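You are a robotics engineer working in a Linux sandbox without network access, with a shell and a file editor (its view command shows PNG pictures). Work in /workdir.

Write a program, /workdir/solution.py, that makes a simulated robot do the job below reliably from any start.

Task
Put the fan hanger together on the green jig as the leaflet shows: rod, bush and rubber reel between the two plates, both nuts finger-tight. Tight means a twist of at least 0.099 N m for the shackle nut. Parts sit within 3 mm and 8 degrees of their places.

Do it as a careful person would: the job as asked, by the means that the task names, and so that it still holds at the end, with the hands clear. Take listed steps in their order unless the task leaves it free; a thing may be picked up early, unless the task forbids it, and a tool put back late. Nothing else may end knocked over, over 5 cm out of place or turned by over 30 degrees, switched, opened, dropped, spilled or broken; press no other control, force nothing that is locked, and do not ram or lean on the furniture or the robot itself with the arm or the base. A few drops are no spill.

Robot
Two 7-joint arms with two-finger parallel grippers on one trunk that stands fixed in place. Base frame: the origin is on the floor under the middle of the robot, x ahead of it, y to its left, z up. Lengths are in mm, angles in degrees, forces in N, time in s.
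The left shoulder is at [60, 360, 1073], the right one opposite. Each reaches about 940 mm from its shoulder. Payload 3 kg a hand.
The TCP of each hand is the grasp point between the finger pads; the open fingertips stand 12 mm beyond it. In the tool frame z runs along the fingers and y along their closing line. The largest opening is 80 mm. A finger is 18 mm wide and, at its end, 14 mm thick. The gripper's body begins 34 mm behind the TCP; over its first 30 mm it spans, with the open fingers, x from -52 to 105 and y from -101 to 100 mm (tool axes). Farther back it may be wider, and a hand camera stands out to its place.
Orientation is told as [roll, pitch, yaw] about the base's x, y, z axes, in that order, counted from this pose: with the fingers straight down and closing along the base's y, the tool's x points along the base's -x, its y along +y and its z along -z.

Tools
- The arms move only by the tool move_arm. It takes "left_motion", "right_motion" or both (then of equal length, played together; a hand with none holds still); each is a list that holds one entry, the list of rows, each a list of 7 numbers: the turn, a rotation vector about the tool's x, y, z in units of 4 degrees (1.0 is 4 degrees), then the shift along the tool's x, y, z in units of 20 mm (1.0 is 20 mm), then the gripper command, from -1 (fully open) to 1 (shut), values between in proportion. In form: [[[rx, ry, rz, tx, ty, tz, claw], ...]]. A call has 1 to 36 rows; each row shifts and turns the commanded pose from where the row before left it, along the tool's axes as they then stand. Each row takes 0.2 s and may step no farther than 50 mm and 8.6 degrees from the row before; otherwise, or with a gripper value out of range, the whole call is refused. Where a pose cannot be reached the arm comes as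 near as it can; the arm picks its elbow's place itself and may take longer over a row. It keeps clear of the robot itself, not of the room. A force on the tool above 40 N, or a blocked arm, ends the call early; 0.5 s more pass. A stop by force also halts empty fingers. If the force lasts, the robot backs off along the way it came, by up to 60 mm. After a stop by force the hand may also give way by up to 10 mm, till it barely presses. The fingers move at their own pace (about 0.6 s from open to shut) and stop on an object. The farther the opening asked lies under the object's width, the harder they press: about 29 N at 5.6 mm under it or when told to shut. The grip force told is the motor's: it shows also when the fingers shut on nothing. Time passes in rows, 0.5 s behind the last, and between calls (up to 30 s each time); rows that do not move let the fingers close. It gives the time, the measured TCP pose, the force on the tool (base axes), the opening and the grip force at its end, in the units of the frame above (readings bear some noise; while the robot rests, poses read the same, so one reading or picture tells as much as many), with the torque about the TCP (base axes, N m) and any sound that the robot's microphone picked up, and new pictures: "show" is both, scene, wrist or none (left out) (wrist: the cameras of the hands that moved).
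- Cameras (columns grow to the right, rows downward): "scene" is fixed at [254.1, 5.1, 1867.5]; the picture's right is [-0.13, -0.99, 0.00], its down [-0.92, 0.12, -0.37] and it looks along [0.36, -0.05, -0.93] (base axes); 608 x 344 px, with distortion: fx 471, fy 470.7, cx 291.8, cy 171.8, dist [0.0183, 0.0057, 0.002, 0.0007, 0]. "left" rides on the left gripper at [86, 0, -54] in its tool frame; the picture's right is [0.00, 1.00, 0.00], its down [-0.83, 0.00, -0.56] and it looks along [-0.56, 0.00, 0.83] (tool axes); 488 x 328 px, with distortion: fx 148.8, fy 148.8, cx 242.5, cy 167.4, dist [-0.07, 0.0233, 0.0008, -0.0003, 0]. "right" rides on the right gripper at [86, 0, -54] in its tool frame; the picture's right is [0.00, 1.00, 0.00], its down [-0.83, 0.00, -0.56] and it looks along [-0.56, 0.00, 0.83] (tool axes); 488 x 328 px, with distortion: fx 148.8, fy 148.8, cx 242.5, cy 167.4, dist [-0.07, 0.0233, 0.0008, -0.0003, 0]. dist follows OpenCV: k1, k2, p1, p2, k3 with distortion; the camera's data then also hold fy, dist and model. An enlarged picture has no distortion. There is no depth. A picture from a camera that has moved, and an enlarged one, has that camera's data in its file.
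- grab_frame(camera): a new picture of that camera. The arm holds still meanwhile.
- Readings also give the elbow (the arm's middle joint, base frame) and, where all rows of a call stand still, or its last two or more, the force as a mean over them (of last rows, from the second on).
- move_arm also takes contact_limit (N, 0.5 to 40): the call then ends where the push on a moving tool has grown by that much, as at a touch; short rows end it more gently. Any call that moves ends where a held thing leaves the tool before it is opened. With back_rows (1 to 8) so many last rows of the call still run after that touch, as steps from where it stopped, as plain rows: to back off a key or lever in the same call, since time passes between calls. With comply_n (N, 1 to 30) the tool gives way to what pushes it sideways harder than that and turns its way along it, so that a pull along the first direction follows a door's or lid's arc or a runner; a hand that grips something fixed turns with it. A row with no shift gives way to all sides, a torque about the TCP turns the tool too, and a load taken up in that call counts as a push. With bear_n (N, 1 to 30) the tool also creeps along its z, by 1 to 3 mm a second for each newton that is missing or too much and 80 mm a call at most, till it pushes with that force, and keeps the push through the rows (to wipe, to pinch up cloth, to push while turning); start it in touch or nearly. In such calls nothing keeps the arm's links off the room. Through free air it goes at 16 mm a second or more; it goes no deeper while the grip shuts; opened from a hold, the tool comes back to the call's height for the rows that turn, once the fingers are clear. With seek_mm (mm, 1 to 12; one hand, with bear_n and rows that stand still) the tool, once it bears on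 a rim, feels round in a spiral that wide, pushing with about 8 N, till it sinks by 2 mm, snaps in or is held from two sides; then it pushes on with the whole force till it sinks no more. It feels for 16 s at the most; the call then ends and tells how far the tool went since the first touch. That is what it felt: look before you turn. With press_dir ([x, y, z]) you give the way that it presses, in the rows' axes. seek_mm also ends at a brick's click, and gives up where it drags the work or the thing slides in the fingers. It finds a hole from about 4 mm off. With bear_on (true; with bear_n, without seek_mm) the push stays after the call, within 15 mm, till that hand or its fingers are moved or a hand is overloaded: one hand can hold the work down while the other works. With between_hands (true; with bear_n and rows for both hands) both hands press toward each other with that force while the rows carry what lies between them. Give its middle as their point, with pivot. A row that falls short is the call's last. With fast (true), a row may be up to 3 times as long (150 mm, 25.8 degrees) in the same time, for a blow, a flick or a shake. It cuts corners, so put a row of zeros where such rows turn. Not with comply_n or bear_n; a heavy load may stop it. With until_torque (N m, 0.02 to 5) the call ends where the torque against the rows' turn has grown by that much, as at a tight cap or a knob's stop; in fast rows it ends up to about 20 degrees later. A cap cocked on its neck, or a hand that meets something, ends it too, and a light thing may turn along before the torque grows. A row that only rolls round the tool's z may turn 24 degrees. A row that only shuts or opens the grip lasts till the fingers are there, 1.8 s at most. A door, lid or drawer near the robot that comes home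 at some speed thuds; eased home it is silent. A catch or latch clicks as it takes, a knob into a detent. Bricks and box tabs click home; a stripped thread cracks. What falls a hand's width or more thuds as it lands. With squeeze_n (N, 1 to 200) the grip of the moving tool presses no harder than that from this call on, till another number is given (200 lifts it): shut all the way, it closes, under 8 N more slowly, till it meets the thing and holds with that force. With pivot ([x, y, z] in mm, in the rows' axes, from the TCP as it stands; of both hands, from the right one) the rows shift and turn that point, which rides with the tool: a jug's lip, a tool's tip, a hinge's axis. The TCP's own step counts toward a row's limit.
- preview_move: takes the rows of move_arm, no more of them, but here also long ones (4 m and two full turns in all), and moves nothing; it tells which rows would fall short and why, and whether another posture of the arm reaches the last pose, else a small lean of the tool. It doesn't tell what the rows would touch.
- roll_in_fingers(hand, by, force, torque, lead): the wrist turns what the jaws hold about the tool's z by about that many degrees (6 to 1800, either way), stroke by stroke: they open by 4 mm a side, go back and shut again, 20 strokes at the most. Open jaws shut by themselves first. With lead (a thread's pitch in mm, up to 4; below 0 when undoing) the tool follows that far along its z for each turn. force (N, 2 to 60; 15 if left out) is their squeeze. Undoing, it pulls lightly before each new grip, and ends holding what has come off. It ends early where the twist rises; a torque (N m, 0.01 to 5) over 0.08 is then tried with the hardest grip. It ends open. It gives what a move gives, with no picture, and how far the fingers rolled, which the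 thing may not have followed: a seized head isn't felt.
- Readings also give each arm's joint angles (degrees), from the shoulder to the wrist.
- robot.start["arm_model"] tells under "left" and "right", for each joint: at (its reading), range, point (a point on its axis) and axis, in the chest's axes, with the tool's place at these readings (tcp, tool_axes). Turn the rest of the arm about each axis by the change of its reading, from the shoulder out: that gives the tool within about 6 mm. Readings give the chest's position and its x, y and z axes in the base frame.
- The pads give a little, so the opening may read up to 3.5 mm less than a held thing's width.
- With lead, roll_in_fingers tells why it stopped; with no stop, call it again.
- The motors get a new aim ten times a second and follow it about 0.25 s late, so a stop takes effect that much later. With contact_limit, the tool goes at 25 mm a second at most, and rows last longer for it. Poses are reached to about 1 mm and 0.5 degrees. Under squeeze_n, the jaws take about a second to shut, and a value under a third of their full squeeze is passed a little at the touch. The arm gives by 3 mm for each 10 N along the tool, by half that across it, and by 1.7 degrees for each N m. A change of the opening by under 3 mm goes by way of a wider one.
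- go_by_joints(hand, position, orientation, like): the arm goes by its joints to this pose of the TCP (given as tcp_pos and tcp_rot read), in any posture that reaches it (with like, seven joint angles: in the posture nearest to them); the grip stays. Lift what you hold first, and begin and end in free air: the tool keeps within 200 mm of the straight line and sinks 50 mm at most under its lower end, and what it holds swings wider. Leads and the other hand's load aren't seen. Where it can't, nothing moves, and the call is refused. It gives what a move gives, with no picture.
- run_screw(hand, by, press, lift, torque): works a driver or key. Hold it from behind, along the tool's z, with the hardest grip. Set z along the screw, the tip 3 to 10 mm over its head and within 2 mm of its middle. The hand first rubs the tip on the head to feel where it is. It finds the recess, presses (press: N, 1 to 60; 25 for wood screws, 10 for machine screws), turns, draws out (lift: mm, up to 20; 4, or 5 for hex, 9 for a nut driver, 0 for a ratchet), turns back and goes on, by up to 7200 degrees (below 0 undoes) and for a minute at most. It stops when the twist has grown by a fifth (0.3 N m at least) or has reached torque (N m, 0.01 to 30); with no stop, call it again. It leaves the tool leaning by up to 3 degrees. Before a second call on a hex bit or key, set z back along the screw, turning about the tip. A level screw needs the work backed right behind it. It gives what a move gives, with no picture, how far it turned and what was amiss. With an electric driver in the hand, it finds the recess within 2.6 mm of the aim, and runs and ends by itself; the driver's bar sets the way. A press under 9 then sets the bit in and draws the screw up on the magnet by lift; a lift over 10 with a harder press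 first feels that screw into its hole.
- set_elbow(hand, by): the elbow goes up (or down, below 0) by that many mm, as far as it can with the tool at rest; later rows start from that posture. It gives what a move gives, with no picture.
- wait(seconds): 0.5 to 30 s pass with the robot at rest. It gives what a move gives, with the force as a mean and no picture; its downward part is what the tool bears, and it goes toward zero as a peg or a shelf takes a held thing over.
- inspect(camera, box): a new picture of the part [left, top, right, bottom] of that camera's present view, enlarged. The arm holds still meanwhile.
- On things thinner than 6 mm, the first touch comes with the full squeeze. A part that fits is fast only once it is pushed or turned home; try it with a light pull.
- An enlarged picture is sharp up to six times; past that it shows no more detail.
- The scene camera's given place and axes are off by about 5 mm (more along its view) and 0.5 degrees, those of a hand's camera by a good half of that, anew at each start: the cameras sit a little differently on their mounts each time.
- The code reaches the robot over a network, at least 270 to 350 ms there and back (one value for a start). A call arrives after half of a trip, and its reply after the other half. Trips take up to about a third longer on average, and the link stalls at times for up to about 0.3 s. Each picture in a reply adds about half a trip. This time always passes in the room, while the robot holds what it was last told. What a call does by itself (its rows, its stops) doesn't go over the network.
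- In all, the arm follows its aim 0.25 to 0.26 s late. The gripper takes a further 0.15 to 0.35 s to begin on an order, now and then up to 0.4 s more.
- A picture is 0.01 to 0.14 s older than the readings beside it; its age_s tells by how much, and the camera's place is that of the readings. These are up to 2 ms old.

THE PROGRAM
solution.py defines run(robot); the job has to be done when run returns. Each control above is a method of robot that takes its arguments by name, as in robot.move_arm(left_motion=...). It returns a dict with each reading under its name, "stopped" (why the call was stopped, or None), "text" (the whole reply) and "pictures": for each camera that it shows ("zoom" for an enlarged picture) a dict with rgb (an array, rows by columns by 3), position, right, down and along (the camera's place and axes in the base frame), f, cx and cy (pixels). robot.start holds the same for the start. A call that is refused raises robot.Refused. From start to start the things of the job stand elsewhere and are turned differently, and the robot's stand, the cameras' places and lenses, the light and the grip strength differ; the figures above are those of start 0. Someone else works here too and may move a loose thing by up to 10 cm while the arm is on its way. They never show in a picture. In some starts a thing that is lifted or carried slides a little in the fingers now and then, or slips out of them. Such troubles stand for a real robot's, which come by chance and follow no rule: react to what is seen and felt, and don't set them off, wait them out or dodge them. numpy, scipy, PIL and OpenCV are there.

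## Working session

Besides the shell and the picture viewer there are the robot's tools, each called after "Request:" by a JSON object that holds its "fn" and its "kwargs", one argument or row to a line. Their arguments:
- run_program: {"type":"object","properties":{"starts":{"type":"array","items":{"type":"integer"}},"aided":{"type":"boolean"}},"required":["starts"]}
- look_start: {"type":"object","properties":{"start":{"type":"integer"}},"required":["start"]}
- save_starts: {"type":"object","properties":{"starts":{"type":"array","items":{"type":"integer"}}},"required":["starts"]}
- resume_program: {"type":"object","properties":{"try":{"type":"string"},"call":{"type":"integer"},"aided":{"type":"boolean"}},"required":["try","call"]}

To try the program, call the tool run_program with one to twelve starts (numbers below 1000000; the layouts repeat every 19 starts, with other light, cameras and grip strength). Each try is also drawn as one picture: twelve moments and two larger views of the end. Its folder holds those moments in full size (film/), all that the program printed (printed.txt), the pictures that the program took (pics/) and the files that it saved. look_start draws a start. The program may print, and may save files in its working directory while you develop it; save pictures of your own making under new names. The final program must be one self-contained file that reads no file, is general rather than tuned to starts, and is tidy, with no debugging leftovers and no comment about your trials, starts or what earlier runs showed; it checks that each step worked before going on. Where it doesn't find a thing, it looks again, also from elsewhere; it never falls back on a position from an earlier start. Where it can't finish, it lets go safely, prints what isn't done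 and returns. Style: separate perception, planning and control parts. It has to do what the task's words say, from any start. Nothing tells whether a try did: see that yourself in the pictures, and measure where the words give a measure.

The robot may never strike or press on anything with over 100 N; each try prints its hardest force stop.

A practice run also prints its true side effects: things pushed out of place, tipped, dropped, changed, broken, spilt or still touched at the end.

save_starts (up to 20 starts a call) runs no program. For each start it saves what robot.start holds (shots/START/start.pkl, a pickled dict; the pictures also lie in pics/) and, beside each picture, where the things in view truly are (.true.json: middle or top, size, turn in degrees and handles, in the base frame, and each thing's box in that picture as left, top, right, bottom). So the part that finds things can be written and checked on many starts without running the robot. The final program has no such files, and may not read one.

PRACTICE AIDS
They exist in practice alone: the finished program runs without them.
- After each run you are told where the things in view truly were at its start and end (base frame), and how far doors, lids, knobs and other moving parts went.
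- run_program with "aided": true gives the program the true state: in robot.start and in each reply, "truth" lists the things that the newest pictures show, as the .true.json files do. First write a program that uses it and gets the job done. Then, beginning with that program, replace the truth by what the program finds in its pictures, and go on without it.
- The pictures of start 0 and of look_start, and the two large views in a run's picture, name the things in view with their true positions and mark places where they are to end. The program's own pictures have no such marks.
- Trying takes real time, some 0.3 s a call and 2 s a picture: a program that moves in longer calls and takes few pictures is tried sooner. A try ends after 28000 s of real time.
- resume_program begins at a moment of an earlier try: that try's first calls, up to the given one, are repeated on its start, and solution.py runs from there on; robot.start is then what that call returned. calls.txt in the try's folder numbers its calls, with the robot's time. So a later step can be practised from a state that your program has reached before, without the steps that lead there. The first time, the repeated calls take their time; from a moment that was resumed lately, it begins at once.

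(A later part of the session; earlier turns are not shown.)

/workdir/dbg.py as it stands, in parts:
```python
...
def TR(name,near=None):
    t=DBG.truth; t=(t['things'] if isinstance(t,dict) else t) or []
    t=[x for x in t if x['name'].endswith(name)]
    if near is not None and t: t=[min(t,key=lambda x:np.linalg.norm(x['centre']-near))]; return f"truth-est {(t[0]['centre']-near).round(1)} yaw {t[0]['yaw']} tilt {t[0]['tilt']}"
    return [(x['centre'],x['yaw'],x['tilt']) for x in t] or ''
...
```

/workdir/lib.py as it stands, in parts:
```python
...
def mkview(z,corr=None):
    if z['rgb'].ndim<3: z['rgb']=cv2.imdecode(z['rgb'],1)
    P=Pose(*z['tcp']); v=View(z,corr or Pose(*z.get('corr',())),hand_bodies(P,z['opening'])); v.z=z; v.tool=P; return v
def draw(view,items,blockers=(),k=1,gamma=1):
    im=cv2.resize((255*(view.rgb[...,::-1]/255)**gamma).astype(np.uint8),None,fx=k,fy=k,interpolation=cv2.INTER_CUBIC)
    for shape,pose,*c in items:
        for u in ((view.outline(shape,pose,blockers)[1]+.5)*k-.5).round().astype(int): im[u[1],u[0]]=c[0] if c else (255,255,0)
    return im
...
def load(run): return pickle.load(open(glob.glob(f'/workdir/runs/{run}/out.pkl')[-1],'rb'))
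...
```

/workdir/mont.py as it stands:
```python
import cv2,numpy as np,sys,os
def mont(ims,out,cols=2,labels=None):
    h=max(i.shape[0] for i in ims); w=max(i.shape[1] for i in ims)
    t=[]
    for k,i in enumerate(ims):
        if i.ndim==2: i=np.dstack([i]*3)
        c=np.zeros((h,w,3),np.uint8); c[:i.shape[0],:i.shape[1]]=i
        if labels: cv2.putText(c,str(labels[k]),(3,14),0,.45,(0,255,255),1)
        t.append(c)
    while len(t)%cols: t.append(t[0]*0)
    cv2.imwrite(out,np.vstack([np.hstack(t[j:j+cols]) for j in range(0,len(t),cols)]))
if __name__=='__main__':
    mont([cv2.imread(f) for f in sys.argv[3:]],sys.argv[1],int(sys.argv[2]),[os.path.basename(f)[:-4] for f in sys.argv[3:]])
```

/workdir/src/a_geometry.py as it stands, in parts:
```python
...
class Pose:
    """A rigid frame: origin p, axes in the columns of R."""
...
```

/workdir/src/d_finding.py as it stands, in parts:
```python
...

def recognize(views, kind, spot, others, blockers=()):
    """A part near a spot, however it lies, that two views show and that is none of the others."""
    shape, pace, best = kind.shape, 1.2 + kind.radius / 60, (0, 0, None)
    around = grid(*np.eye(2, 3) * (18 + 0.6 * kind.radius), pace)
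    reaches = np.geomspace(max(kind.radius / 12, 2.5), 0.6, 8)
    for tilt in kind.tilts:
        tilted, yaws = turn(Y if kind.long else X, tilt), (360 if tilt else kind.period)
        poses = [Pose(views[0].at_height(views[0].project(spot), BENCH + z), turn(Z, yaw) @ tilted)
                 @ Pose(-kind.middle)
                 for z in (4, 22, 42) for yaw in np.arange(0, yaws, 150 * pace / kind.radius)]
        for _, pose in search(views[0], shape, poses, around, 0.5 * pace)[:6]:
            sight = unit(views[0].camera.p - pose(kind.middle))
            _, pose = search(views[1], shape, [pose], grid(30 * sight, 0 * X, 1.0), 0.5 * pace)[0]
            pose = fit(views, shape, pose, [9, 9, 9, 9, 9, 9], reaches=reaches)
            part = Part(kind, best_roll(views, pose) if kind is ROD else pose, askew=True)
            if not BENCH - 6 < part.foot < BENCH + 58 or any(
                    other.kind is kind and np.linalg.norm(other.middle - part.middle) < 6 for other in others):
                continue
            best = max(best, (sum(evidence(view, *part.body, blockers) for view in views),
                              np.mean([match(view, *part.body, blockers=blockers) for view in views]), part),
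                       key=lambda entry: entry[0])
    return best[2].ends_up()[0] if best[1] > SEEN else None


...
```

Request:
{"fn": "run_program", "kwargs": {
  "starts": [100,101,102,103,104,105,106,107,108,109],
  "aided": true
}}

```text
start 100: the program ran to its end; ended at 800 s after 302 calls; force stops 0; side effects: none; picture: runs/019_start100/film.png
truly, at the start (base frame, mm): white down rod middle [672.0, -53.0, 826.0], turned -77.0 degrees; shackle bolt middle [830.0, 3.0, 822.0], turned -165.0 degrees; shackle plate middle [760.0, 253.0, 817.0], turned -78.0 degrees; shackle bolt middle [795.0, 12.0, 827.0], turned -29.0 degrees; shackle plate middle [716.0, 244.0, 817.0], turned -78.0 degrees; brass reel bush middle [738.0, -103.0, 810.0], turned -32.0 degrees; rubber hanger reel middle [817.0, -206.0, 810.0], turned -97.0 degrees; shackle nut middle [730.0, 111.0, 804.0], turned 102.0 degrees; shackle nut middle [652.0, 86.0, 804.0], turned 69.0 degrees; wooden parts board middle [759.0, 253.0, 808.0], turned -78.0 degrees; wooden rod rest middle [672.0, -53.0, 812.0], turned -77.0 degrees
truly, at the end (base frame, mm): white down rod middle [790.0, -54.0, 827.0], turned 90.0 degrees; shackle bolt middle [790.0, 100.0, 830.0], turned 150.0 degrees; shackle plate middle [791.0, 73.0, 814.0], turned -91.0 degrees; shackle bolt middle [790.0, 48.0, 830.0], turned -31.0 degrees; shackle plate middle [759.0, 141.0, 807.0], turned -156.0 degrees; brass reel bush middle [791.0, 99.0, 826.0], turned -97.0 degrees; rubber hanger reel middle [791.0, 99.0, 826.0], turned -115.0 degrees; shackle nut middle [724.0, 112.0, 804.0], turned 95.0 degrees; shackle nut middle [652.0, 86.0, 804.0], turned 69.0 degrees
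Trying again: the reel is not in the fingers
Trying again: the rod is not in the fingers
Trying again: the plate is not in the fingers
Trying again: the plate is not where it was seen
Trying again: the plate is not where it was seen
Trying again: the plate is not where it was seen
Trying again: the plate is not where it was seen
Giving up: the plate is not where it was seen
Not done: upper plate not fitted, outer nut not fitted, inner nut not fitted, outer nut not tight, inner nut not tight

start 101: the program ran to its end; ended at 1271 s after 533 calls; force stops 0; side effects: none; picture: runs/019_start101/film.png
truly, at the start (base frame, mm): white down rod middle [616.0, -126.0, 826.0], turned -90.0 degrees; shackle bolt middle [580.0, 281.0, 822.0], turned -64.0 degrees; shackle plate middle [695.0, 170.0, 817.0], turned -100.0 degrees; shackle bolt middle [530.0, 235.0, 822.0], turned 35.0 degrees; shackle plate middle [650.0, 178.0, 817.0], turned -100.0 degrees; brass reel bush middle [537.0, -170.0, 810.0], turned 143.0 degrees; rubber hanger reel middle [745.0, -269.0, 810.0], turned 45.0 degrees; shackle nut middle [529.0, 77.0, 804.0], turned 81.0 degrees; shackle nut middle [591.0, 29.0, 804.0], turned -79.0 degrees; wooden parts board middle [693.0, 170.0, 808.0], turned -100.0 degrees; wooden rod rest middle [616.0, -126.0, 812.0], turned -90.0 degrees; wound stator middle [898.0, 358.0, 879.0], turned 100.0 degrees
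truly, at the end (base frame, mm): white down rod middle [690.0, -104.0, 826.0], turned -90.0 degrees; shackle bolt middle [690.0, -2.0, 830.0], turned -98.0 degrees; shackle plate middle [691.0, 24.0, 815.0], turned -90.0 degrees; shackle bolt middle [690.0, 50.0, 830.0], turned 23.0 degrees; shackle plate middle [690.0, 24.0, 838.0], turned -90.0 degrees; brass reel bush middle [690.0, 50.0, 826.0], turned 154.0 degrees; rubber hanger reel middle [690.0, 50.0, 826.0], turned 148.0 degrees; shackle nut middle [691.0, 50.0, 844.0], turned 53.0 degrees; shackle nut middle [691.0, -2.0, 844.0], turned 128.0 degrees; hanger leaflet middle [758.0, -564.0, 933.0], turned -104.0 degrees
Trying again: the bolt is not in the fingers
Trying again: the bolt is not where it was seen
Trying again: the reel is not in the fingers
Trying again: the reel is not where it was seen
Trying again: the rod is not in the fingers
The hanger is together and both nuts are tight.

start 102: the program ran to its end; ended at 854 s after 326 calls; force stops 0; side effects: none; picture: runs/019_start102/film.png
truly, at the start (base frame, mm): white down rod middle [543.0, -162.0, 826.0], turned -85.0 degrees; shackle bolt middle [623.0, 52.0, 805.0], turned 79.0 degrees; shackle plate middle [712.0, 236.0, 817.0], turned -73.0 degrees; shackle bolt middle [600.0, 285.0, 822.0], turned -4.0 degrees; shackle plate middle [669.0, 223.0, 817.0], turned -73.0 degrees; brass reel bush middle [628.0, -217.0, 810.0], turned -73.0 degrees; rubber hanger reel middle [752.0, -240.0, 810.0], turned 142.0 degrees; shackle nut middle [595.0, 97.0, 804.0], turned -65.0 degrees; shackle nut middle [546.0, 34.0, 804.0], turned -130.0 degrees; wooden rod rest middle [543.0, -162.0, 812.0], turned -85.0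 degrees; wooden parts board middle [710.0, 236.0, 808.0], turned -73.0 degrees
truly, at the end (base frame, mm): white down rod middle [690.0, -104.0, 827.0], turned -90.0 degrees; shackle bolt middle [690.0, 50.0, 830.0], turned 150.0 degrees; shackle plate middle [711.0, 94.0, 801.0], turned -4.0 degrees; shackle bolt middle [690.0, -2.0, 830.0], turned -90.0 degrees; shackle plate middle [690.0, 24.0, 814.0], turned -90.0 degrees; brass reel bush middle [690.0, 49.0, 826.0], turned -10.0 degrees; rubber hanger reel middle [690.0, 49.0, 826.0], turned 103.0 degrees; shackle nut middle [595.0, 97.0, 804.0], turned -65.0 degrees; shackle nut middle [546.0, 34.0, 804.0], turned -130.0 degrees; hanger leaflet middle [758.0, -565.0, 933.0], turned -104.0 degrees
Trying again: the bolt is not in the fingers
Trying again: the rod is not in the fingers
Trying again: the plate is not in the fingers
Trying again: the fingers met something beside the plate
Trying again: the hand met something over the plate
Trying again: the fingers met something beside the plate
Trying again: the hand met something over the plate
Giving up: the hand met something over the plate
Not done: upper plate not fitted, outer nut not fitted, inner nut not fitted, outer nut not tight, inner nut not tight

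start 103: the program ran to its end; ended at 805 s after 409 calls; force stops 0; side effects: none; picture: runs/019_start103/film.png
truly, at the start (base frame, mm): white down rod middle [654.0, -142.0, 826.0], turned -80.0 degrees; shackle bolt middle [786.0, 139.0, 822.0], turned 73.0 degrees; shackle plate middle [709.0, 294.0, 817.0], turned -113.0 degrees; shackle bolt middle [866.0, 20.0, 822.0], turned 93.0 degrees; shackle plate middle [667.0, 311.0, 817.0], turned -113.0 degrees; brass reel bush middle [717.0, -151.0, 810.0], turned -126.0 degrees; rubber hanger reel middle [846.0, -218.0, 810.0], turned -95.0 degrees; shackle nut middle [729.0, 165.0, 804.0], turned 116.0 degrees; shackle nut middle [640.0, 151.0, 804.0], turned -56.0 degrees; wooden rod rest middle [654.0, -142.0, 812.0], turned -80.0 degrees; wooden parts board middle [707.0, 294.0, 808.0], turned -113.0 degrees; burnt stator middle [995.0, -165.0, 919.0], turned 90.0 degrees; scorched rotor ring middle [995.0, -165.0, 865.0], turned 110.0 degrees; hanger leaflet middle [858.0, -514.0, 933.0], turned -104.0 degrees
truly, at the end (base frame, mm): white down rod middle [654.0, -142.0, 826.0], turned -80.0 degrees; shackle bolt middle [774.0, 108.0, 816.0], turned 61.0 degrees; shackle plate middle [709.0, 294.0, 817.0], turned -113.0 degrees; shackle bolt middle [683.0, 101.0, 822.0], turned -123.0 degrees; shackle plate middle [746.0, 80.0, 801.0], turned -88.0 degrees; brass reel bush middle [717.0, -151.0, 810.0], turned -126.0 degrees; rubber hanger reel middle [846.0, -218.0, 810.0], turned -95.0 degrees; shackle nut middle [729.0, 165.0, 804.0], turned 116.0 degrees; shackle nut middle [640.0, 151.0, 804.0], turned -56.0 degrees
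Trying again: the bolt is not in the fingers
Trying again: the plate is not in the fingers
Trying again: the outer bolt is not seen in its place
Trying again: the inner bolt is not seen in its place
Trying again: the outer bolt does not go into its place
Trying again: the outer bolt does not go into its place
Giving up: the outer bolt does not go into its place
Not done: outer bolt not fitted, inner bolt not fitted, lower plate not fitted, bush not fitted, reel not fitted, rod not fitted, upper plate not fitted, outer nut not fitted, inner nut not fitted, outer nut not tight, inner nut not tight

start 104: the program ran to its end; ended at 421 s after 156 calls; force stops 0; side effects: none; picture: runs/019_start104/film.png
truly, at the start (base frame, mm): white down rod middle [529.0, -150.0, 826.0], turned -92.0 degrees; shackle bolt middle [710.0, 13.0, 822.0], turned 165.0 degrees; shackle plate middle [641.0, 252.0, 817.0], turned -94.0 degrees; shackle bolt middle [580.0, -43.0, 822.0], turned -68.0 degrees; shackle plate middle [596.0, 256.0, 817.0], turned -94.0 degrees; brass reel bush middle [473.0, -276.0, 810.0], turned -95.0 degrees; rubber hanger reel middle [624.0, -279.0, 810.0], turned -108.0 degrees; shackle nut middle [490.0, 78.0, 804.0], turned 68.0 degrees; shackle nut middle [561.0, 74.0, 804.0], turned 12.0 degrees; burnt stator middle [845.0, -215.0, 919.0], turned 90.0 degrees; wooden parts board middle [639.0, 253.0, 808.0], turned -94.0 degrees; scorched rotor ring middle [845.0, -215.0, 865.0], turned 110.0 degrees; wooden rod rest middle [529.0, -150.0, 812.0], turned -92.0 degrees; scorched rotor ring middle [845.0, -215.0, 839.0], turned 100.0 degrees; scorched rotor ring middle [845.0, -215.0, 813.0], turned 90.0 degrees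; spent capacitor middle [805.0, -70.0, 827.0], turned -130.0 degrees
truly, at the end (base frame, mm): white down rod middle [529.0, -150.0, 826.0], turned -92.0 degrees; shackle bolt middle [710.0, 13.0, 822.0], turned 165.0 degrees; shackle plate middle [641.0, 252.0, 817.0], turned -94.0 degrees; shackle bolt middle [617.0, -35.0, 809.0], turned -113.0 degrees; shackle plate middle [596.0, 256.0, 817.0], turned -94.0 degrees; brass reel bush middle [473.0, -276.0, 810.0], turned -95.0 degrees; rubber hanger reel middle [624.0, -279.0, 810.0], turned -108.0 degrees; shackle nut middle [490.0, 78.0, 804.0], turned 68.0 degrees; shackle nut middle [561.0, 74.0, 804.0], turned 12.0 degrees; hanger leaflet middle [710.0, -565.0, 933.0], turned -103.0 degrees
Trying again: the bolt is not in the fingers
Trying again: the fingers met something beside the bolt
Trying again: the fingers met something beside the bolt
Trying again: the fingers met something beside the bolt
Trying again: the fingers met something beside the bolt
Giving up: the fingers met something beside the bolt
Not done: outer bolt not fitted, inner bolt not fitted, lower plate not fitted, bush not fitted, reel not fitted, rod not fitted, upper plate not fitted, outer nut not fitted, inner nut not fitted, outer nut not tight, inner nut not tight

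start 105: the program ran to its end; ended at 1190 s after 503 calls; force stops 0; side effects: none; picture: runs/019_start105/film.png
truly, at the start (base frame, mm): white down rod middle [663.0, -99.0, 826.0], turned -87.0 degrees; shackle bolt middle [599.0, 7.0, 822.0], turned -19.0 degrees; shackle plate middle [686.0, 235.0, 817.0], turned -81.0 degrees; shackle bolt middle [747.0, -44.0, 827.0], turned -40.0 degrees; shackle plate middle [642.0, 228.0, 817.0], turned -81.0 degrees; brass reel bush middle [709.0, -266.0, 810.0], turned 3.0 degrees; rubber hanger reel middle [756.0, -288.0, 810.0], turned -103.0 degrees; shackle nut middle [722.0, 143.0, 804.0], turned 62.0 degrees; shackle nut middle [675.0, 130.0, 804.0], turned 59.0 degrees; wooden rod rest middle [663.0, -99.0, 812.0], turned -87.0 degrees; wooden parts board middle [685.0, 235.0, 808.0], turned -81.0 degrees; burnt stator middle [945.0, -215.0, 919.0], turned 90.0 degrees; spent capacitor middle [905.0, -70.0, 827.0], turned -130.0 degrees; scorched rotor ring middle [945.0, -215.0, 865.0], turned 110.0 degrees; scorched rotor ring middle [945.0, -215.0, 839.0], turned 100.0 degrees
truly, at the end (base frame, mm): white down rod middle [740.0, -105.0, 827.0], turned 90.0 degrees; shackle bolt middle [740.0, 50.0, 830.0], turned 142.0 degrees; shackle plate middle [740.0, 24.0, 838.0], turned -90.0 degrees; shackle bolt middle [740.0, -2.0, 830.0], turned -30.0 degrees; shackle plate middle [740.0, 24.0, 815.0], turned -91.0 degrees; brass reel bush middle [740.0, 50.0, 826.0], turned 113.0 degrees; rubber hanger reel middle [741.0, 50.0, 826.0], turned 85.0 degrees; shackle nut middle [698.0, -90.0, 804.0], turned -118.0 degrees; shackle nut middle [740.0, 50.0, 844.0], turned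 78.0 degrees; hanger leaflet middle [775.0, -566.0, 933.0], turned -103.0 degrees
Trying again: the bolt is not in the fingers
Trying again: the reel is not in the fingers
Trying again: the rod is not in the fingers
Trying again: the nut is not in the fingers
Trying again: the nut is not where it was seen
Trying again: the nut is not where it was seen
Trying again: the nut is not where it was seen
Trying again: the nut is not in the fingers
Trying again: the fingers met something beside the nut
Giving up: the fingers met something beside the nut
Not done: inner nut not fitted, inner nut not tight

start 106: the program ran to its end; ended at 1082 s after 422 calls; force stops 0; side effects: none; picture: runs/019_start106/film.png
truly, at the start (base frame, mm): white down rod middle [690.0, -36.0, 826.0], turned -62.0 degrees; shackle bolt middle [828.0, 310.0, 822.0], turned 169.0 degrees; shackle plate middle [707.0, 295.0, 817.0], turned -90.0 degrees; shackle bolt middle [621.0, 178.0, 822.0], turned -37.0 degrees; shackle plate middle [662.0, 295.0, 817.0], turned -90.0 degrees; brass reel bush middle [667.0, -233.0, 810.0], turned -112.0 degrees; rubber hanger reel middle [660.0, -180.0, 810.0], turned -95.0 degrees; shackle nut middle [706.0, 171.0, 804.0], turned 61.0 degrees; shackle nut middle [763.0, 211.0, 804.0], turned 102.0 degrees; wooden rod rest middle [690.0, -36.0, 812.0], turned -62.0 degrees; wooden parts board middle [705.0, 295.0, 808.0], turned -90.0 degrees; burnt stator middle [995.0, -115.0, 919.0], turned 90.0 degrees; scorched rotor ring middle [995.0, -115.0, 865.0], turned 110.0 degrees
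truly, at the end (base frame, mm): white down rod middle [790.0, -3.0, 827.0], turned 90.0 degrees; shackle bolt middle [790.0, 99.0, 830.0], turned 150.0 degrees; shackle plate middle [731.0, 238.0, 807.0], turned -30.0 degrees; shackle bolt middle [790.0, 151.0, 830.0], turned -30.0 degrees; shackle plate middle [789.0, 124.0, 814.0], turned -90.0 degrees; brass reel bush middle [790.0, 150.0, 826.0], turned -148.0 degrees; rubber hanger reel middle [790.0, 150.0, 826.0], turned -146.0 degrees; shackle nut middle [706.0, 171.0, 804.0], turned 61.0 degrees; shackle nut middle [764.0, 208.0, 804.0], turned 109.0 degrees
Trying again: the bolt is not in the fingers
Trying again: the bolt is not in the fingers
Trying again: the plate is not in the fingers
Trying again: the reel is not in the fingers
Trying again: the rod is not in the fingers
Trying again: the plate is not in the fingers
Trying again: the fingers met something beside the plate
Trying again: the fingers met something beside the plate
Trying again: the fingers met something beside the plate
Trying again: the fingers met something beside the plate
Giving up: the fingers met something beside the plate
Not done: upper plate not fitted, outer nut not fitted, inner nut not fitted, outer nut not tight, inner nut not tight

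start 107: the program ran to its end; ended at 1146 s after 497 calls; force stops 0; side effects: none; picture: runs/019_start107/film.png
truly, at the start (base frame, mm): white down rod middle [660.0, -196.0, 826.0], turned -97.0 degrees; shackle bolt middle [596.0, -158.0, 822.0], turned -148.0 degrees; shackle plate middle [749.0, 202.0, 817.0], turned -73.0 degrees; shackle bolt middle [569.0, -7.0, 822.0], turned -146.0 degrees; shackle plate middle [707.0, 189.0, 817.0], turned -73.0 degrees; brass reel bush middle [611.0, -323.0, 810.0], turned 23.0 degrees; rubber hanger reel middle [757.0, -299.0, 810.0], turned 92.0 degrees; wooden rod rest middle [660.0, -196.0, 812.0], turned -97.0 degrees; wooden parts board middle [748.0, 202.0, 808.0], turned -73.0 degrees
truly, at the end (base frame, mm): white down rod middle [740.0, -154.0, 827.0], turned -90.0 degrees; shackle bolt middle [740.0, -52.0, 830.0], turned -150.0 degrees; shackle plate middle [739.0, -26.0, 839.0], turned -91.0 degrees; shackle bolt middle [740.0, 0.0, 830.0], turned -159.0 degrees; shackle plate middle [740.0, -25.0, 815.0], turned -91.0 degrees; brass reel bush middle [739.0, 0.0, 827.0], turned 17.0 degrees; rubber hanger reel middle [739.0, 0.0, 827.0], turned -63.0 degrees; shackle nut middle [701.0, -56.0, 804.0], turned 76.0 degrees; shackle nut middle [739.0, 0.0, 844.0], turned 83.0 degrees
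Trying again: the bush is not in the fingers
Trying again: the bush is not in the fingers
Trying again: the reel is not in the fingers
Trying again: the rod is not in the fingers
Trying again: the nut is not in the fingers
Trying again: the nut is not in the fingers
Trying again: the fingers met something beside the nut
Trying again: the nut is not where it was seen
Trying again: the nut is not where it was seen
Trying again: the nut is not where it was seen
Giving up: the nut is not where it was seen
Not done: inner nut not fitted, inner nut not tight

start 108: the program ran to its end; ended at 605 s after 225 calls; force stops 0; side effects: none; picture: runs/019_start108/film.png
truly, at the start (base frame, mm): white down rod middle [531.0, -54.0, 826.0], turned -92.0 degrees; shackle bolt middle [726.0, 258.0, 822.0], turned -96.0 degrees; shackle plate middle [575.0, 331.0, 817.0], turned -89.0 degrees; shackle bolt middle [640.0, 228.0, 822.0], turned -15.0 degrees; shackle plate middle [530.0, 331.0, 817.0], turned -89.0 degrees; brass reel bush middle [612.0, -173.0, 810.0], turned -84.0 degrees; rubber hanger reel middle [728.0, -171.0, 810.0], turned -90.0 degrees; shackle nut middle [663.0, 280.0, 804.0], turned 83.0 degrees; shackle nut middle [588.0, 138.0, 804.0], turned 65.0 degrees; wooden rod rest middle [531.0, -54.0, 812.0], turned -92.0 degrees; wooden parts board middle [573.0, 331.0, 808.0], turned -89.0 degrees; hanger leaflet middle [758.0, -464.0, 933.0], turned -104.0 degrees; burnt stator middle [895.0, -115.0, 919.0], turned 90.0 degrees; scorched rotor ring middle [895.0, -115.0, 865.0], turned 110.0 degrees; scorched rotor ring middle [895.0, -115.0, 839.0], turned 100.0 degrees; scorched rotor ring middle [895.0, -115.0, 813.0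], turned 90.0 degrees
truly, at the end (base frame, mm): white down rod middle [531.0, -54.0, 826.0], turned -92.0 degrees; shackle bolt middle [690.0, 98.0, 830.0], turned -90.0 degrees; shackle plate middle [575.0, 331.0, 817.0], turned -89.0 degrees; shackle bolt middle [690.0, 150.0, 830.0], turned -90.0 degrees; shackle plate middle [689.0, 125.0, 814.0], turned -90.0 degrees; brass reel bush middle [758.0, 137.0, 806.0], turned -90.0 degrees; rubber hanger reel middle [728.0, -171.0, 810.0], turned -90.0 degrees; shackle nut middle [663.0, 280.0, 804.0], turned 83.0 degrees; shackle nut middle [588.0, 138.0, 804.0], turned 65.0 degrees; wooden parts board middle [573.0, 331.0, 808.0], turned -89.0 degrees; hanger leaflet middle [758.0, -464.0, 933.0], turned -104.0 degrees
Trying again: the bolt is not in the fingers
Trying again: the bush is not where it was seen
Trying again: the bush is not in the fingers
Trying again: the bush is not where it was seen
Trying again: the bush is not where it was seen
Trying again: the bush is not where it was seen
Giving up: the bush is not where it was seen
Not done: bush not fitted, reel not fitted, rod not fitted, upper plate not fitted, outer nut not fitted, inner nut not fitted, outer nut not tight, inner nut not tight

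start 109: the program ran to its end; ended at 973 s after 366 calls; force stops 0; side effects: none; picture: runs/019_start109/film.png
truly, at the start (base frame, mm): white down rod middle [704.0, -43.0, 826.0], turned -84.0 degrees; shackle bolt middle [808.0, 304.0, 822.0], turned -164.0 degrees; shackle plate middle [703.0, 287.0, 817.0], turned -94.0 degrees; shackle bolt middle [808.0, 193.0, 822.0], turned 34.0 degrees; shackle plate middle [659.0, 290.0, 817.0], turned -94.0 degrees; brass reel bush middle [650.0, -222.0, 810.0], turned -73.0 degrees; rubber hanger reel middle [806.0, -150.0, 810.0], turned -119.0 degrees; shackle nut middle [649.0, 68.0, 804.0], turned 56.0 degrees; shackle nut middle [674.0, 155.0, 804.0], turned 114.0 degrees; wooden parts board middle [702.0, 287.0, 808.0], turned -94.0 degrees; wooden rod rest middle [704.0, -43.0, 812.0], turned -84.0 degrees; hanger leaflet middle [858.0, -464.0, 933.0], turned -104.0 degrees
truly, at the end (base frame, mm): white down rod middle [704.0, -43.0, 826.0], turned -84.0 degrees; shackle bolt middle [790.0, 99.0, 830.0], turned 30.0 degrees; shackle plate middle [703.0, 287.0, 817.0], turned -94.0 degrees; shackle bolt middle [790.0, 150.0, 830.0], turned 27.0 degrees; shackle plate middle [740.0, 172.0, 801.0], turned 99.0 degrees; brass reel bush middle [650.0, -222.0, 810.0], turned -73.0 degrees; rubber hanger reel middle [806.0, -150.0, 810.0], turned -119.0 degrees; shackle nut middle [649.0, 68.0, 804.0], turned 56.0 degrees; shackle nut middle [674.0, 155.0, 804.0], turned 114.0 degrees
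Trying again: the bolt is not in the fingers
Trying again: the bolt is not where it was seen
Trying again: the bolt is not in the fingers
Trying again: the plate is not in the fingers
Trying again: the fingers met something beside the plate
Trying again: the fingers met something beside the plate
Trying again: the fingers met something beside the plate
Trying again: the fingers met something beside the plate
Giving up: the fingers met something beside the plate
Not done: lower plate not fitted, bush not fitted, reel not fitted, rod not fitted, upper plate not fitted, outer nut not fitted, inner nut not fitted, outer nut not tight, inner nut not tight
```

```bash
cd /workdir; for s in 100 101 102 103 104 105 106 107 108 109; do echo "== $s"; grep "recognize\|locate.*NONE" runs/019_start$s/log.txt | sed -E 's/  */ /g; s/^\[[0-9]+ [0-9]+s //; s/recognize/R/; s/\] \[[^]]*\]\[[^]]*\] tilt/] tilt/; s/truth-est/d/; s/NONE.*/NONE/; s/ yaw [-0-9.]*//; s/\.([] ])/\1/g' | cut -c1-110 | head -14; done
```

```text
== 100
p61] R 26s reel [796 -67 810] tilt 0 [0.81, 0.84] d [0.4 0.2 -1.2] tilt 0
p76] R 31s rod [769 -47 810] tilt 7 [0.97, 0.95] d [-0.1 0.1 0.2] tilt 11
p91] R 25s plate [764 49 810] tilt 11 [0.67, 0.59] d [ 1.4 49.8 -18.6] tilt 0
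p92] locate plate NONE
p100] R 22s plate [763 68 810] tilt 24 [0.64, 0.56] d [ 2.3 49.8 -21.3] tilt 0
p101] locate plate NONE
p109] R 22s plate [764 48 810] tilt 11 [0.66, 0.6] d [ 1.5 50 -19.1] tilt 0
p111] locate plate NONE
p118] R 24s plate [763 63 810] tilt 21 [0.7, 0.6] d [ 1.8 50 -20 ] tilt 0
p119] locate plate NONE
p127] R 24s plate [763 64 810] tilt 23 [0.72, 0.77] d [ 2.3 51.2 -20 ] tilt 0
p128] locate plate NONE
== 101
p35] R 12s bolt [548 -41 810] NONE
p36] R 13s bolt [786 -181 810] NONE
p37] R 11s bolt [799 -51 810] NONE
p38] R 12s bolt [674 70 825] tilt 88 [0.64, 0.58] d [-91.8 39.3 -1.2] tilt 94
p39] locate bolt NONE
p47] R 15s bolt [621 93 810] tilt 94 [0.7, 0.74] d [1 0.8 0.6] tilt 94
p87] R 20s reel [672 -163 810] tilt 89 [0.6, 0.5] d [0.4 -0 -0.4] tilt 90
p88] locate reel NONE
p95] R 27s reel [496 -279 810] NONE
p96] R 24s reel [655 -162 810] tilt 90 [0.64, 0.58] d [1 -0.3 -0.3] tilt 90
p118] R 31s rod [709 -132 810] tilt 8 [0.93, 0.95] d [0.1 0.3 1.3] tilt 4
== 102
p44] R 14s bolt [666 90 810] tilt 0 [0.78, 0.82] d [-1.4 -0 0.5] tilt 0
p78] R 22s rod [695 -82 810] tilt 14 [0.95, 0.96] d [0.5 -0.6 0.4] tilt 13
p93] R 24s plate [704 92 810] tilt 3 [0.94, 0.97] d [-0.6 -0.2 -0.1] tilt 0
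p101] R 23s plate [703 94 810] tilt 4 [0.95, 0.91] d [-0.6 -0.1 -1.3] tilt 0
p108] R 22s plate [703 94 810] tilt 3 [0.97, 0.93] d [-0.4 -0 -0.7] tilt 0
p116] R 24s plate [703 94 810] tilt 5 [0.93, 0.87] d [-0.1 0 -2.1] tilt 0
p123] R 24s plate [703 94 810] tilt 4 [0.94, 0.88] d [-0.6 -0.1 -1.3] tilt 0
== 103
p32] R 10s bolt [797 124 810] tilt 0 [0.74, 0.68] d [0.1 -0.8 -0.1] tilt 0
p52] R 25s plate [747 83 810] tilt 1 [0.97, 0.95] d [0.2 -0.8 0.1] tilt 180
p60] R 17s bolt [779 104 810] tilt 90 [0.78, 0.74] d [0.1 -1.1 1 ] tilt 90
p70] R 14s bolt [804 48 810] tilt 90 [0.78, 0.76] d [0.3 -1 0.6] tilt 90
== 104
p33] R 13s bolt [613 -35 810] tilt 85 [0.84, 0.77] d [0.2 0 0.2] tilt 85
p40] R 10s bolt [613 -35 810] tilt 85 [0.84, 0.75] d [-0.1 -0.2 1 ] tilt 85
p47] R 10s bolt [613 -35 810] tilt 85 [0.84, 0.74] d [0.3 -0.1 0.2] tilt 85
p54] R 15s bolt [611 -34 810] tilt 85 [0.8, 0.77] d [0.3 -0.3 0.6] tilt 85
p61] R 14s bolt [613 -36 810] tilt 81 [0.82, 0.8] d [-0.4 0.1 0.3] tilt 85
== 105
p32] R 10s bolt [741 63 810] tilt 90 [0.71, 0.75] d [-0.4 -0.1 0.8] tilt 90
p67] R 25s reel [705 -232 810] tilt 90 [0.68, 0.54] d [-1.4 -0.4 -0.1] tilt 90
p86] R 32s rod [724 -70 810] tilt 9 [0.96, 0.96] d [0.6 1.1 -1.3] tilt 9
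p107] R 4s nut [809 187 810] NONE
p108] R 4s nut [884 119 810] NONE
p109] R 4s nut [722 -40 810] NONE
p110] R 4s nut [740 50 825] tilt 1 [0.88, 0.83] d [-0.1 0.6 -0.6] tilt 0
p130] locate nut NONE
p137] R 4s nut [809 188 810] NONE
p138] R 4s nut [884 119 810] NONE
p139] R 4s nut [721 -54 810] NONE
p140] R 4s nut [721 142 825] NONE
p141] R 4s nut [740 -2 847] tilt 62 [0.96, 0.74] d [-20.6 47.7 27.5] tilt 1
p142] locate nut NONE
== 106
p33] R 10s bolt [705 132 810] tilt 94 [0.85, 0.83] d [-0.1 0.3 0.3] tilt 94
p56] R 14s bolt [802 131 810] tilt 0 [0.76, 0.68] d [-0.6 0.5 0.2] tilt 0
p71] R 24s plate [788 119 810] tilt 0 [0.94, 0.92] d [-0.5 0 -0.2] tilt 0
p90] R 23s reel [789 142 810] tilt 0 [0.81, 0.8] d [0.1 -0.3 -0 ] tilt 0
p103] R 33s rod [732 -3 810] tilt 36 [0.97, 0.96] d [-0.2 0.5 3.1] tilt 36
p125] R 23s plate [706 244 810] tilt 11 [0.97, 0.91] d [-0.7 0.2 0.9] tilt 12
p133] R 21s plate [727 236 810] tilt 12 [0.96, 0.91] d [-0.5 -0.1 0.9] tilt 12
p142] R 21s plate [708 244 810] tilt 13 [0.97, 0.9] d [-0.4 -0.2 -0.3] tilt 12
p151] R 22s plate [694 258 810] tilt 12 [0.96, 0.9] d [0.4 0 0.3] tilt 12
p160] R 20s plate [709 243 810] tilt 12 [0.97, 0.91] d [-0 0.4 0.6] tilt 12
== 107
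p52] R 6s bush [534 -225 810] NONE
p53] R 5s bush [597 -205 810] tilt 89 [0.81, 0.84] d [-0.2 0.9 1.5] tilt 90
p63] R 5s bush [586 -101 810] tilt 89 [0.87, 0.84] d [-0.1 1 1.1] tilt 90
p79] R 18s reel [749 -131 825] NONE
p80] R 25s reel [757 -299 809] tilt 0 [0.82, 0.8] d [0.2 1 -0.2] tilt 180
p95] R 32s rod [737 -151 810] tilt 4 [0.96, 0.96] d [-0.3 1.3 1.6] tilt 2
p117] R 5s nut [720 -116 810] NONE
p118] R 4s nut [681 -24 810] tilt 1 [0.88, 0.84] d [0.3 0.7 -0.4] tilt 0
p146] R 5s nut [719 -102 810] NONE
p147] R 4s nut [646 -181 810] NONE
p148] R 4s nut [738 157 810] NONE
p149] R 5s nut [712 -53 825] tilt 0 [0.86, 0.86] d [0.1 0.7 0.1] tilt 0
p158] R 5s nut [719 -104 810] tilt 65 [0.53, 0.51] d [-29.1 31.8 -7 ] tilt 0
p159] locate nut NONE
== 108
p35] R 12s bolt [641 38 810] NONE
p36] R 11s bolt [728 -28 810] NONE
p37] R 14s bolt [666 190 810] tilt 0 [0.75, 0.7] d [-0 -0.7 -0.2] tilt 0
p57] locate bush NONE
p64] R 5s bush [486 -213 810] NONE
p65] R 5s bush [458 -255 810] NONE
p66] R 5s bush [501 -125 810] NONE
p67] R 5s bush [613 -170 825] tilt 2 [0.83, 0.83] d [-1 -0.9 2.1] tilt 0
p76] R 6s bush [637 36 810] NONE
p77] R 5s bush [728 -28 810] NONE
p78] R 5s bush [541 293 810] tilt 85 [0.63, 0.49] d [243.2 -150.2 3.9] tilt 90
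p79] locate bush NONE
p87] R 4s bush [638 35 810] NONE
p88] R 4s bush [494 73 810] NONE
== 109
p40] R 13s bolt [787 116 810] tilt 93 [0.71, 0.79] d [-0.5 0 0.2] tilt 94
p42] locate bolt NONE
p48] R 14s bolt [794 25 810] tilt 94 [0.78, 0.73] d [-0.2 -0 -0.1] tilt 94
p70] R 10s bolt [634 -45 810] tilt 96 [0.79, 0.74] d [-0.9 -1.1 0.4] tilt 94
p93] R 25s plate [736 173 810] tilt 1 [0.98, 0.98] d [-0.5 -0.4 0.5] tilt 0
p102] R 23s plate [735 173 810] tilt 1 [0.98, 0.97] d [-0.4 -0.5 0.4] tilt 0
p111] R 26s plate [736 173 810] tilt 1 [0.98, 0.98] d [-0.5 -0.5 0.3] tilt 0
p120] R 25s plate [736 172 810] tilt 1 [0.98, 0.97] d [0 -0.4 -1 ] tilt 0
p130] R 22s plate [736 173 810] tilt 1 [0.98, 0.98] d [-0.4 -0.5 0.6] tilt 0
```

```bash
cd /workdir && cat > lp.sh <<'E'
# lp.sh run fromPic toPic [width]
awk -v a=$2 -v b=$3 '/^\[/{n=substr($3,2)+0} n>=a&&n<=b' runs/$1/log.txt | grep -v "^ " | sed -E 's/  */ /g; s/^\[[0-9]+ [0-9]+s //; s/stopped in row/r/; s/ \((left|right) hand\)//; s/\.0?([], ])/\1/g; s/truth-est/d/' | cut -c1-${4:-170}
E
sh lp.sh 019_start109 93 96; echo; sh lp.sh 019_start102 93 103 | grep -v "changes\|LOOK\|recog"; echo; sh lp.sh 019_start106 125 128;  echo; sh lp.sh 019_start104 33 35
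```

```text
p93] recognize 25s plate [736 173 810] [740.48 172.37 799.02][1.1 0.2 -81.1] tilt 1 [0.98, 0.98] d [-0.5 -0.4 0.5] yaw 99 tilt 0
p94] fitted outer bolt [-52.53 0.1 6.93][0.1 -0 177.3] d [-0.4 -0.15 -0.83] [0.81] d [-0.3 -0.7 0.9] yaw 27 tilt 0
p95] fitted inner bolt [-0.46 -0.17 6.92][0.1 -0.1 179.1] d [-0.29 0.24 0.05] [0.8] d [0.1 0.4 0.9] yaw 30 tilt 0
p95] STEP lower plate
p95] plan 1.4s plate left direct cost 202 [740.4 172.4 812.7] yaw -81 lean 0
p96] locate plate [739.91 172.14 799.02][-1.1 -0.2 98.9] moved [-0.57 -0.23 0 ] [0.98] d [0.1 -0.1 0.5] yaw 99 tilt 0
p96] plan 0.9s plate left direct cost 200 [739.9 172.1 812.7] yaw -81 lean 0
p96] feel [739.5 170.9 829.2] yaw -81 lean -0 err [-0.4 -1.2 0.5] F [0.3 0 0 ] 

p93] STEP upper plate
p93] plan 1.6s plate left direct cost 293 [708.9 95 821.2] yaw -184 lean 44
p94] locate plate [710.94 93.97 799.61][-2.9 -0.3 -3.6] moved [-0.71 -0.11 0 ] [0.91] d [0.1 -0 -0.1] yaw -4 tilt 0
p94] plan 1.1s plate left direct cost 292 [708.1 94.9 821.2] yaw -184 lean 44
p94] feel [707.8 94.9 837.1] yaw -184 lean 44 err [-0.3 0 -0.1] F [-0.5 1.5 0.5] 
p95] locate plate [711.05 94 799.59][-1.8 0.2 -3.7] moved [0.11 0.03 -0.02] [0.98] d [-0.1 -0 -0.1] yaw -4 tilt 0
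p95] feel [708.2 94.2 838 ] yaw -183 lean 43 err [-0.2 -0.3 -0.6] F [0.6 0.2 0.1] 
p95] feel [709.2 94.9 833.7] yaw -184 lean 43 err [0.8 0.4 12.5] F [0.4 0.4 1.3] TOUCH
p95] feel [708.7 93.8 835.1] yaw -184 lean 43 err [0.3 0.1 -0.1] F [0.6 1.6 0.5] 
p95] feel [709.4 94.6 833.3] yaw -184 lean 43 err [1 0.9 11.9] F [0.8 1.2 0.8] TOUCH
p95] feel [708.7 95.5 834.2] yaw -183 lean 44 err [0.2 0.2 -0.6] F [0.4 0 -0.3] 
p95] feel [709.1 96 833.2] yaw -183 lean 44 err [0.6 0.7 12.1] F [0.2 -0.3 0.6] TOUCH
p95] SETBACK the fingers met something beside the plate
p101] STEP upper plate
p101] plan 1.7s plate left direct cost 282 [712.3 95 819.8] yaw -4 lean 10
p102] locate plate [711.03 94.13 800.78][3.8 1.8 176.2] moved [-0.6 0.11 -0 ] [0.96] d [0 -0.2 -1.3] yaw -4 tilt 0
p102] plan 1.1s plate left direct cost 283 [711.7 95.1 819.8] yaw -4 lean 10
p102] feel [711.9 95.2 841.2] yaw -4 lean 10 err [0.2 0.1 5.4] F [-0.1 0.2 1.2] TOUCH
p102] SETBACK the hand met something over the plate

p125] recognize 23s plate [706 244 810] [730.7 238.14 804.62][-9.5 -6.4 149.5] tilt 11 [0.97, 0.91] d [-0.7 0.2 0.9] yaw -31 tilt 12
p125] STEP upper plate
p125] plan 1.5s plate left direct cost 164 [728.8 237.5 823.4] yaw -31 lean -22
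p126] locate plate [730.27 237.84 804.62][-9.5 -6.4 149.6] moved [-0.43 -0.29 0 ] [0.97] d [-0.3 0.5 0.9] yaw -31 tilt 12
p126] plan 1.2s plate left direct cost 162 [728.4 237.2 823.4] yaw -30 lean -22
p126] feel [728.6 236.8 840.1] yaw -31 lean -22 err [0.2 -0.4 0.7] F [-1 0.2 -0.3] 
p127] locate plate [730.02 238.15 805.29][-10.9 -6.3 149.2] moved [-0.25 0.3 0.66] [0.89] d [-0 0.2 0.3] yaw -31 tilt 12
p127] feel [728 237.2 841.7] yaw -31 lean -22 err [0.2 0.1 0.1] F [0.3 0 -0.5] 
p127] feel [727.5 236.4 825.7] yaw -31 lean -22 err [-0.3 -0.7 1.6] F [-0.8 -0.4 3.8] 
p127] SETBACK the fingers met something beside the plate
p127] LOOK FOR plate [728 236 825] [730 238 807] [789 124 837]
p128] changes [727 236] [771 39] [677 24]

p33] recognize 13s bolt [613 -35 810] [596.44 -26.49 806.76][84.7 11.1 66.2] tilt 85 [0.84, 0.77] d [0.2 0 0.2] yaw -113 tilt 85
p33] STEP outer bolt
p33] plan 1.8s bolt right relay [596 136 800] cost 166 [632.6 -41.7 821.5] yaw -23 lean 45
p34] locate bolt [595.94 -26.44 806.76][84.7 11.1 66.3] moved [-0.5 0.05 0 ] [0.71] d [0.7 -0.1 0.2] yaw -113 tilt 85
p34] plan 0.7s bolt right relay [596 136 800] cost 161 [632.1 -41.5 821.5] yaw -23 lean 45
p34] feel [631.9 -41.6 837.2] yaw -23 lean 45 err [-0.2 -0.1 -0.3] F [-0.2 0.4 0.4] 
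p35] locate bolt [595.97 -26.39 806.76][84.6 11.2 66.4] moved [0.03 0.05 0 ] [0.72] d [0.7 -0.1 0.2] yaw -113 tilt 85
p35] feel [632 -41.8 839.1] yaw -23 lean 45 err [-0.1 -0.4 0.4] F [-0.1 -0.2 0.2] 
p35] feel [632.5 -41.2 827 ] yaw -23 lean 45 err [0.4 0.2 5.4] F [-0.7 0.3 0.2] TOUCH
p35] feel [633.2 -38.9 828.4] yaw -23 lean 45 err [-0.1 -0.2 -0.1] F [0.5 -0.2 0.8] 
p35] feel [633.4 -38.8 827 ] yaw -23 lean 45 err [0.1 -0.1 5.4] F [0 0.3 0.4] TOUCH
p35] feel [630.8 -43.7 828.2] yaw -23 lean 45 err [-0.2 0.4 -0.3] F [0.4 -0.3 0.1] 
p35] feel [630.9 -43.8 826.7] yaw -23 lean 45 err [-0.1 0.3 5.1] F [0.5 -0.7 0.8] TOUCH
p35] SETBACK the fingers met something beside the bolt
p35] LOOK FOR bolt [631 -44 825] [616 -35 809] [640 50 807]
```

```bash
cd /workdir && cat > shw.py <<'E'
from lib import *
ims=[];lab=[]
for a in sys.argv[2:]:
    s,idx=a.split('='); o=load(f'{sys.argv[1]}_start{s}')
    for i in map(int,idx.split(',')):
        v=mkview(o[i]); ims.append(cv2.resize(draw(v,[(KN[n].shape,Pose(p,R),(0,0,255) if j==0 else (255,255,0)) for j,(n,p,R) in list(enumerate(o[i]['marks']))[-1:]],gamma=.8),(366,246),interpolation=cv2.INTER_AREA)); lab.append(f'{s}:{i}')
for im,l in zip(ims,lab): cv2.putText(im,l,(2,14),0,.5,(0,255,255))
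c=min(4,len(ims)); ims+=[ims[0]*0]*(-len(ims)%c)
cv2.imwrite('v/a.png',np.vstack([np.hstack(ims[i:i+c]) for i in range(0,len(ims),c)]))
E
python3 shw.py 019 109=93,95 102=93,95 106=125,127 104=33,35 100=84,91 108=69 103=52
```

```text
(no output)
```

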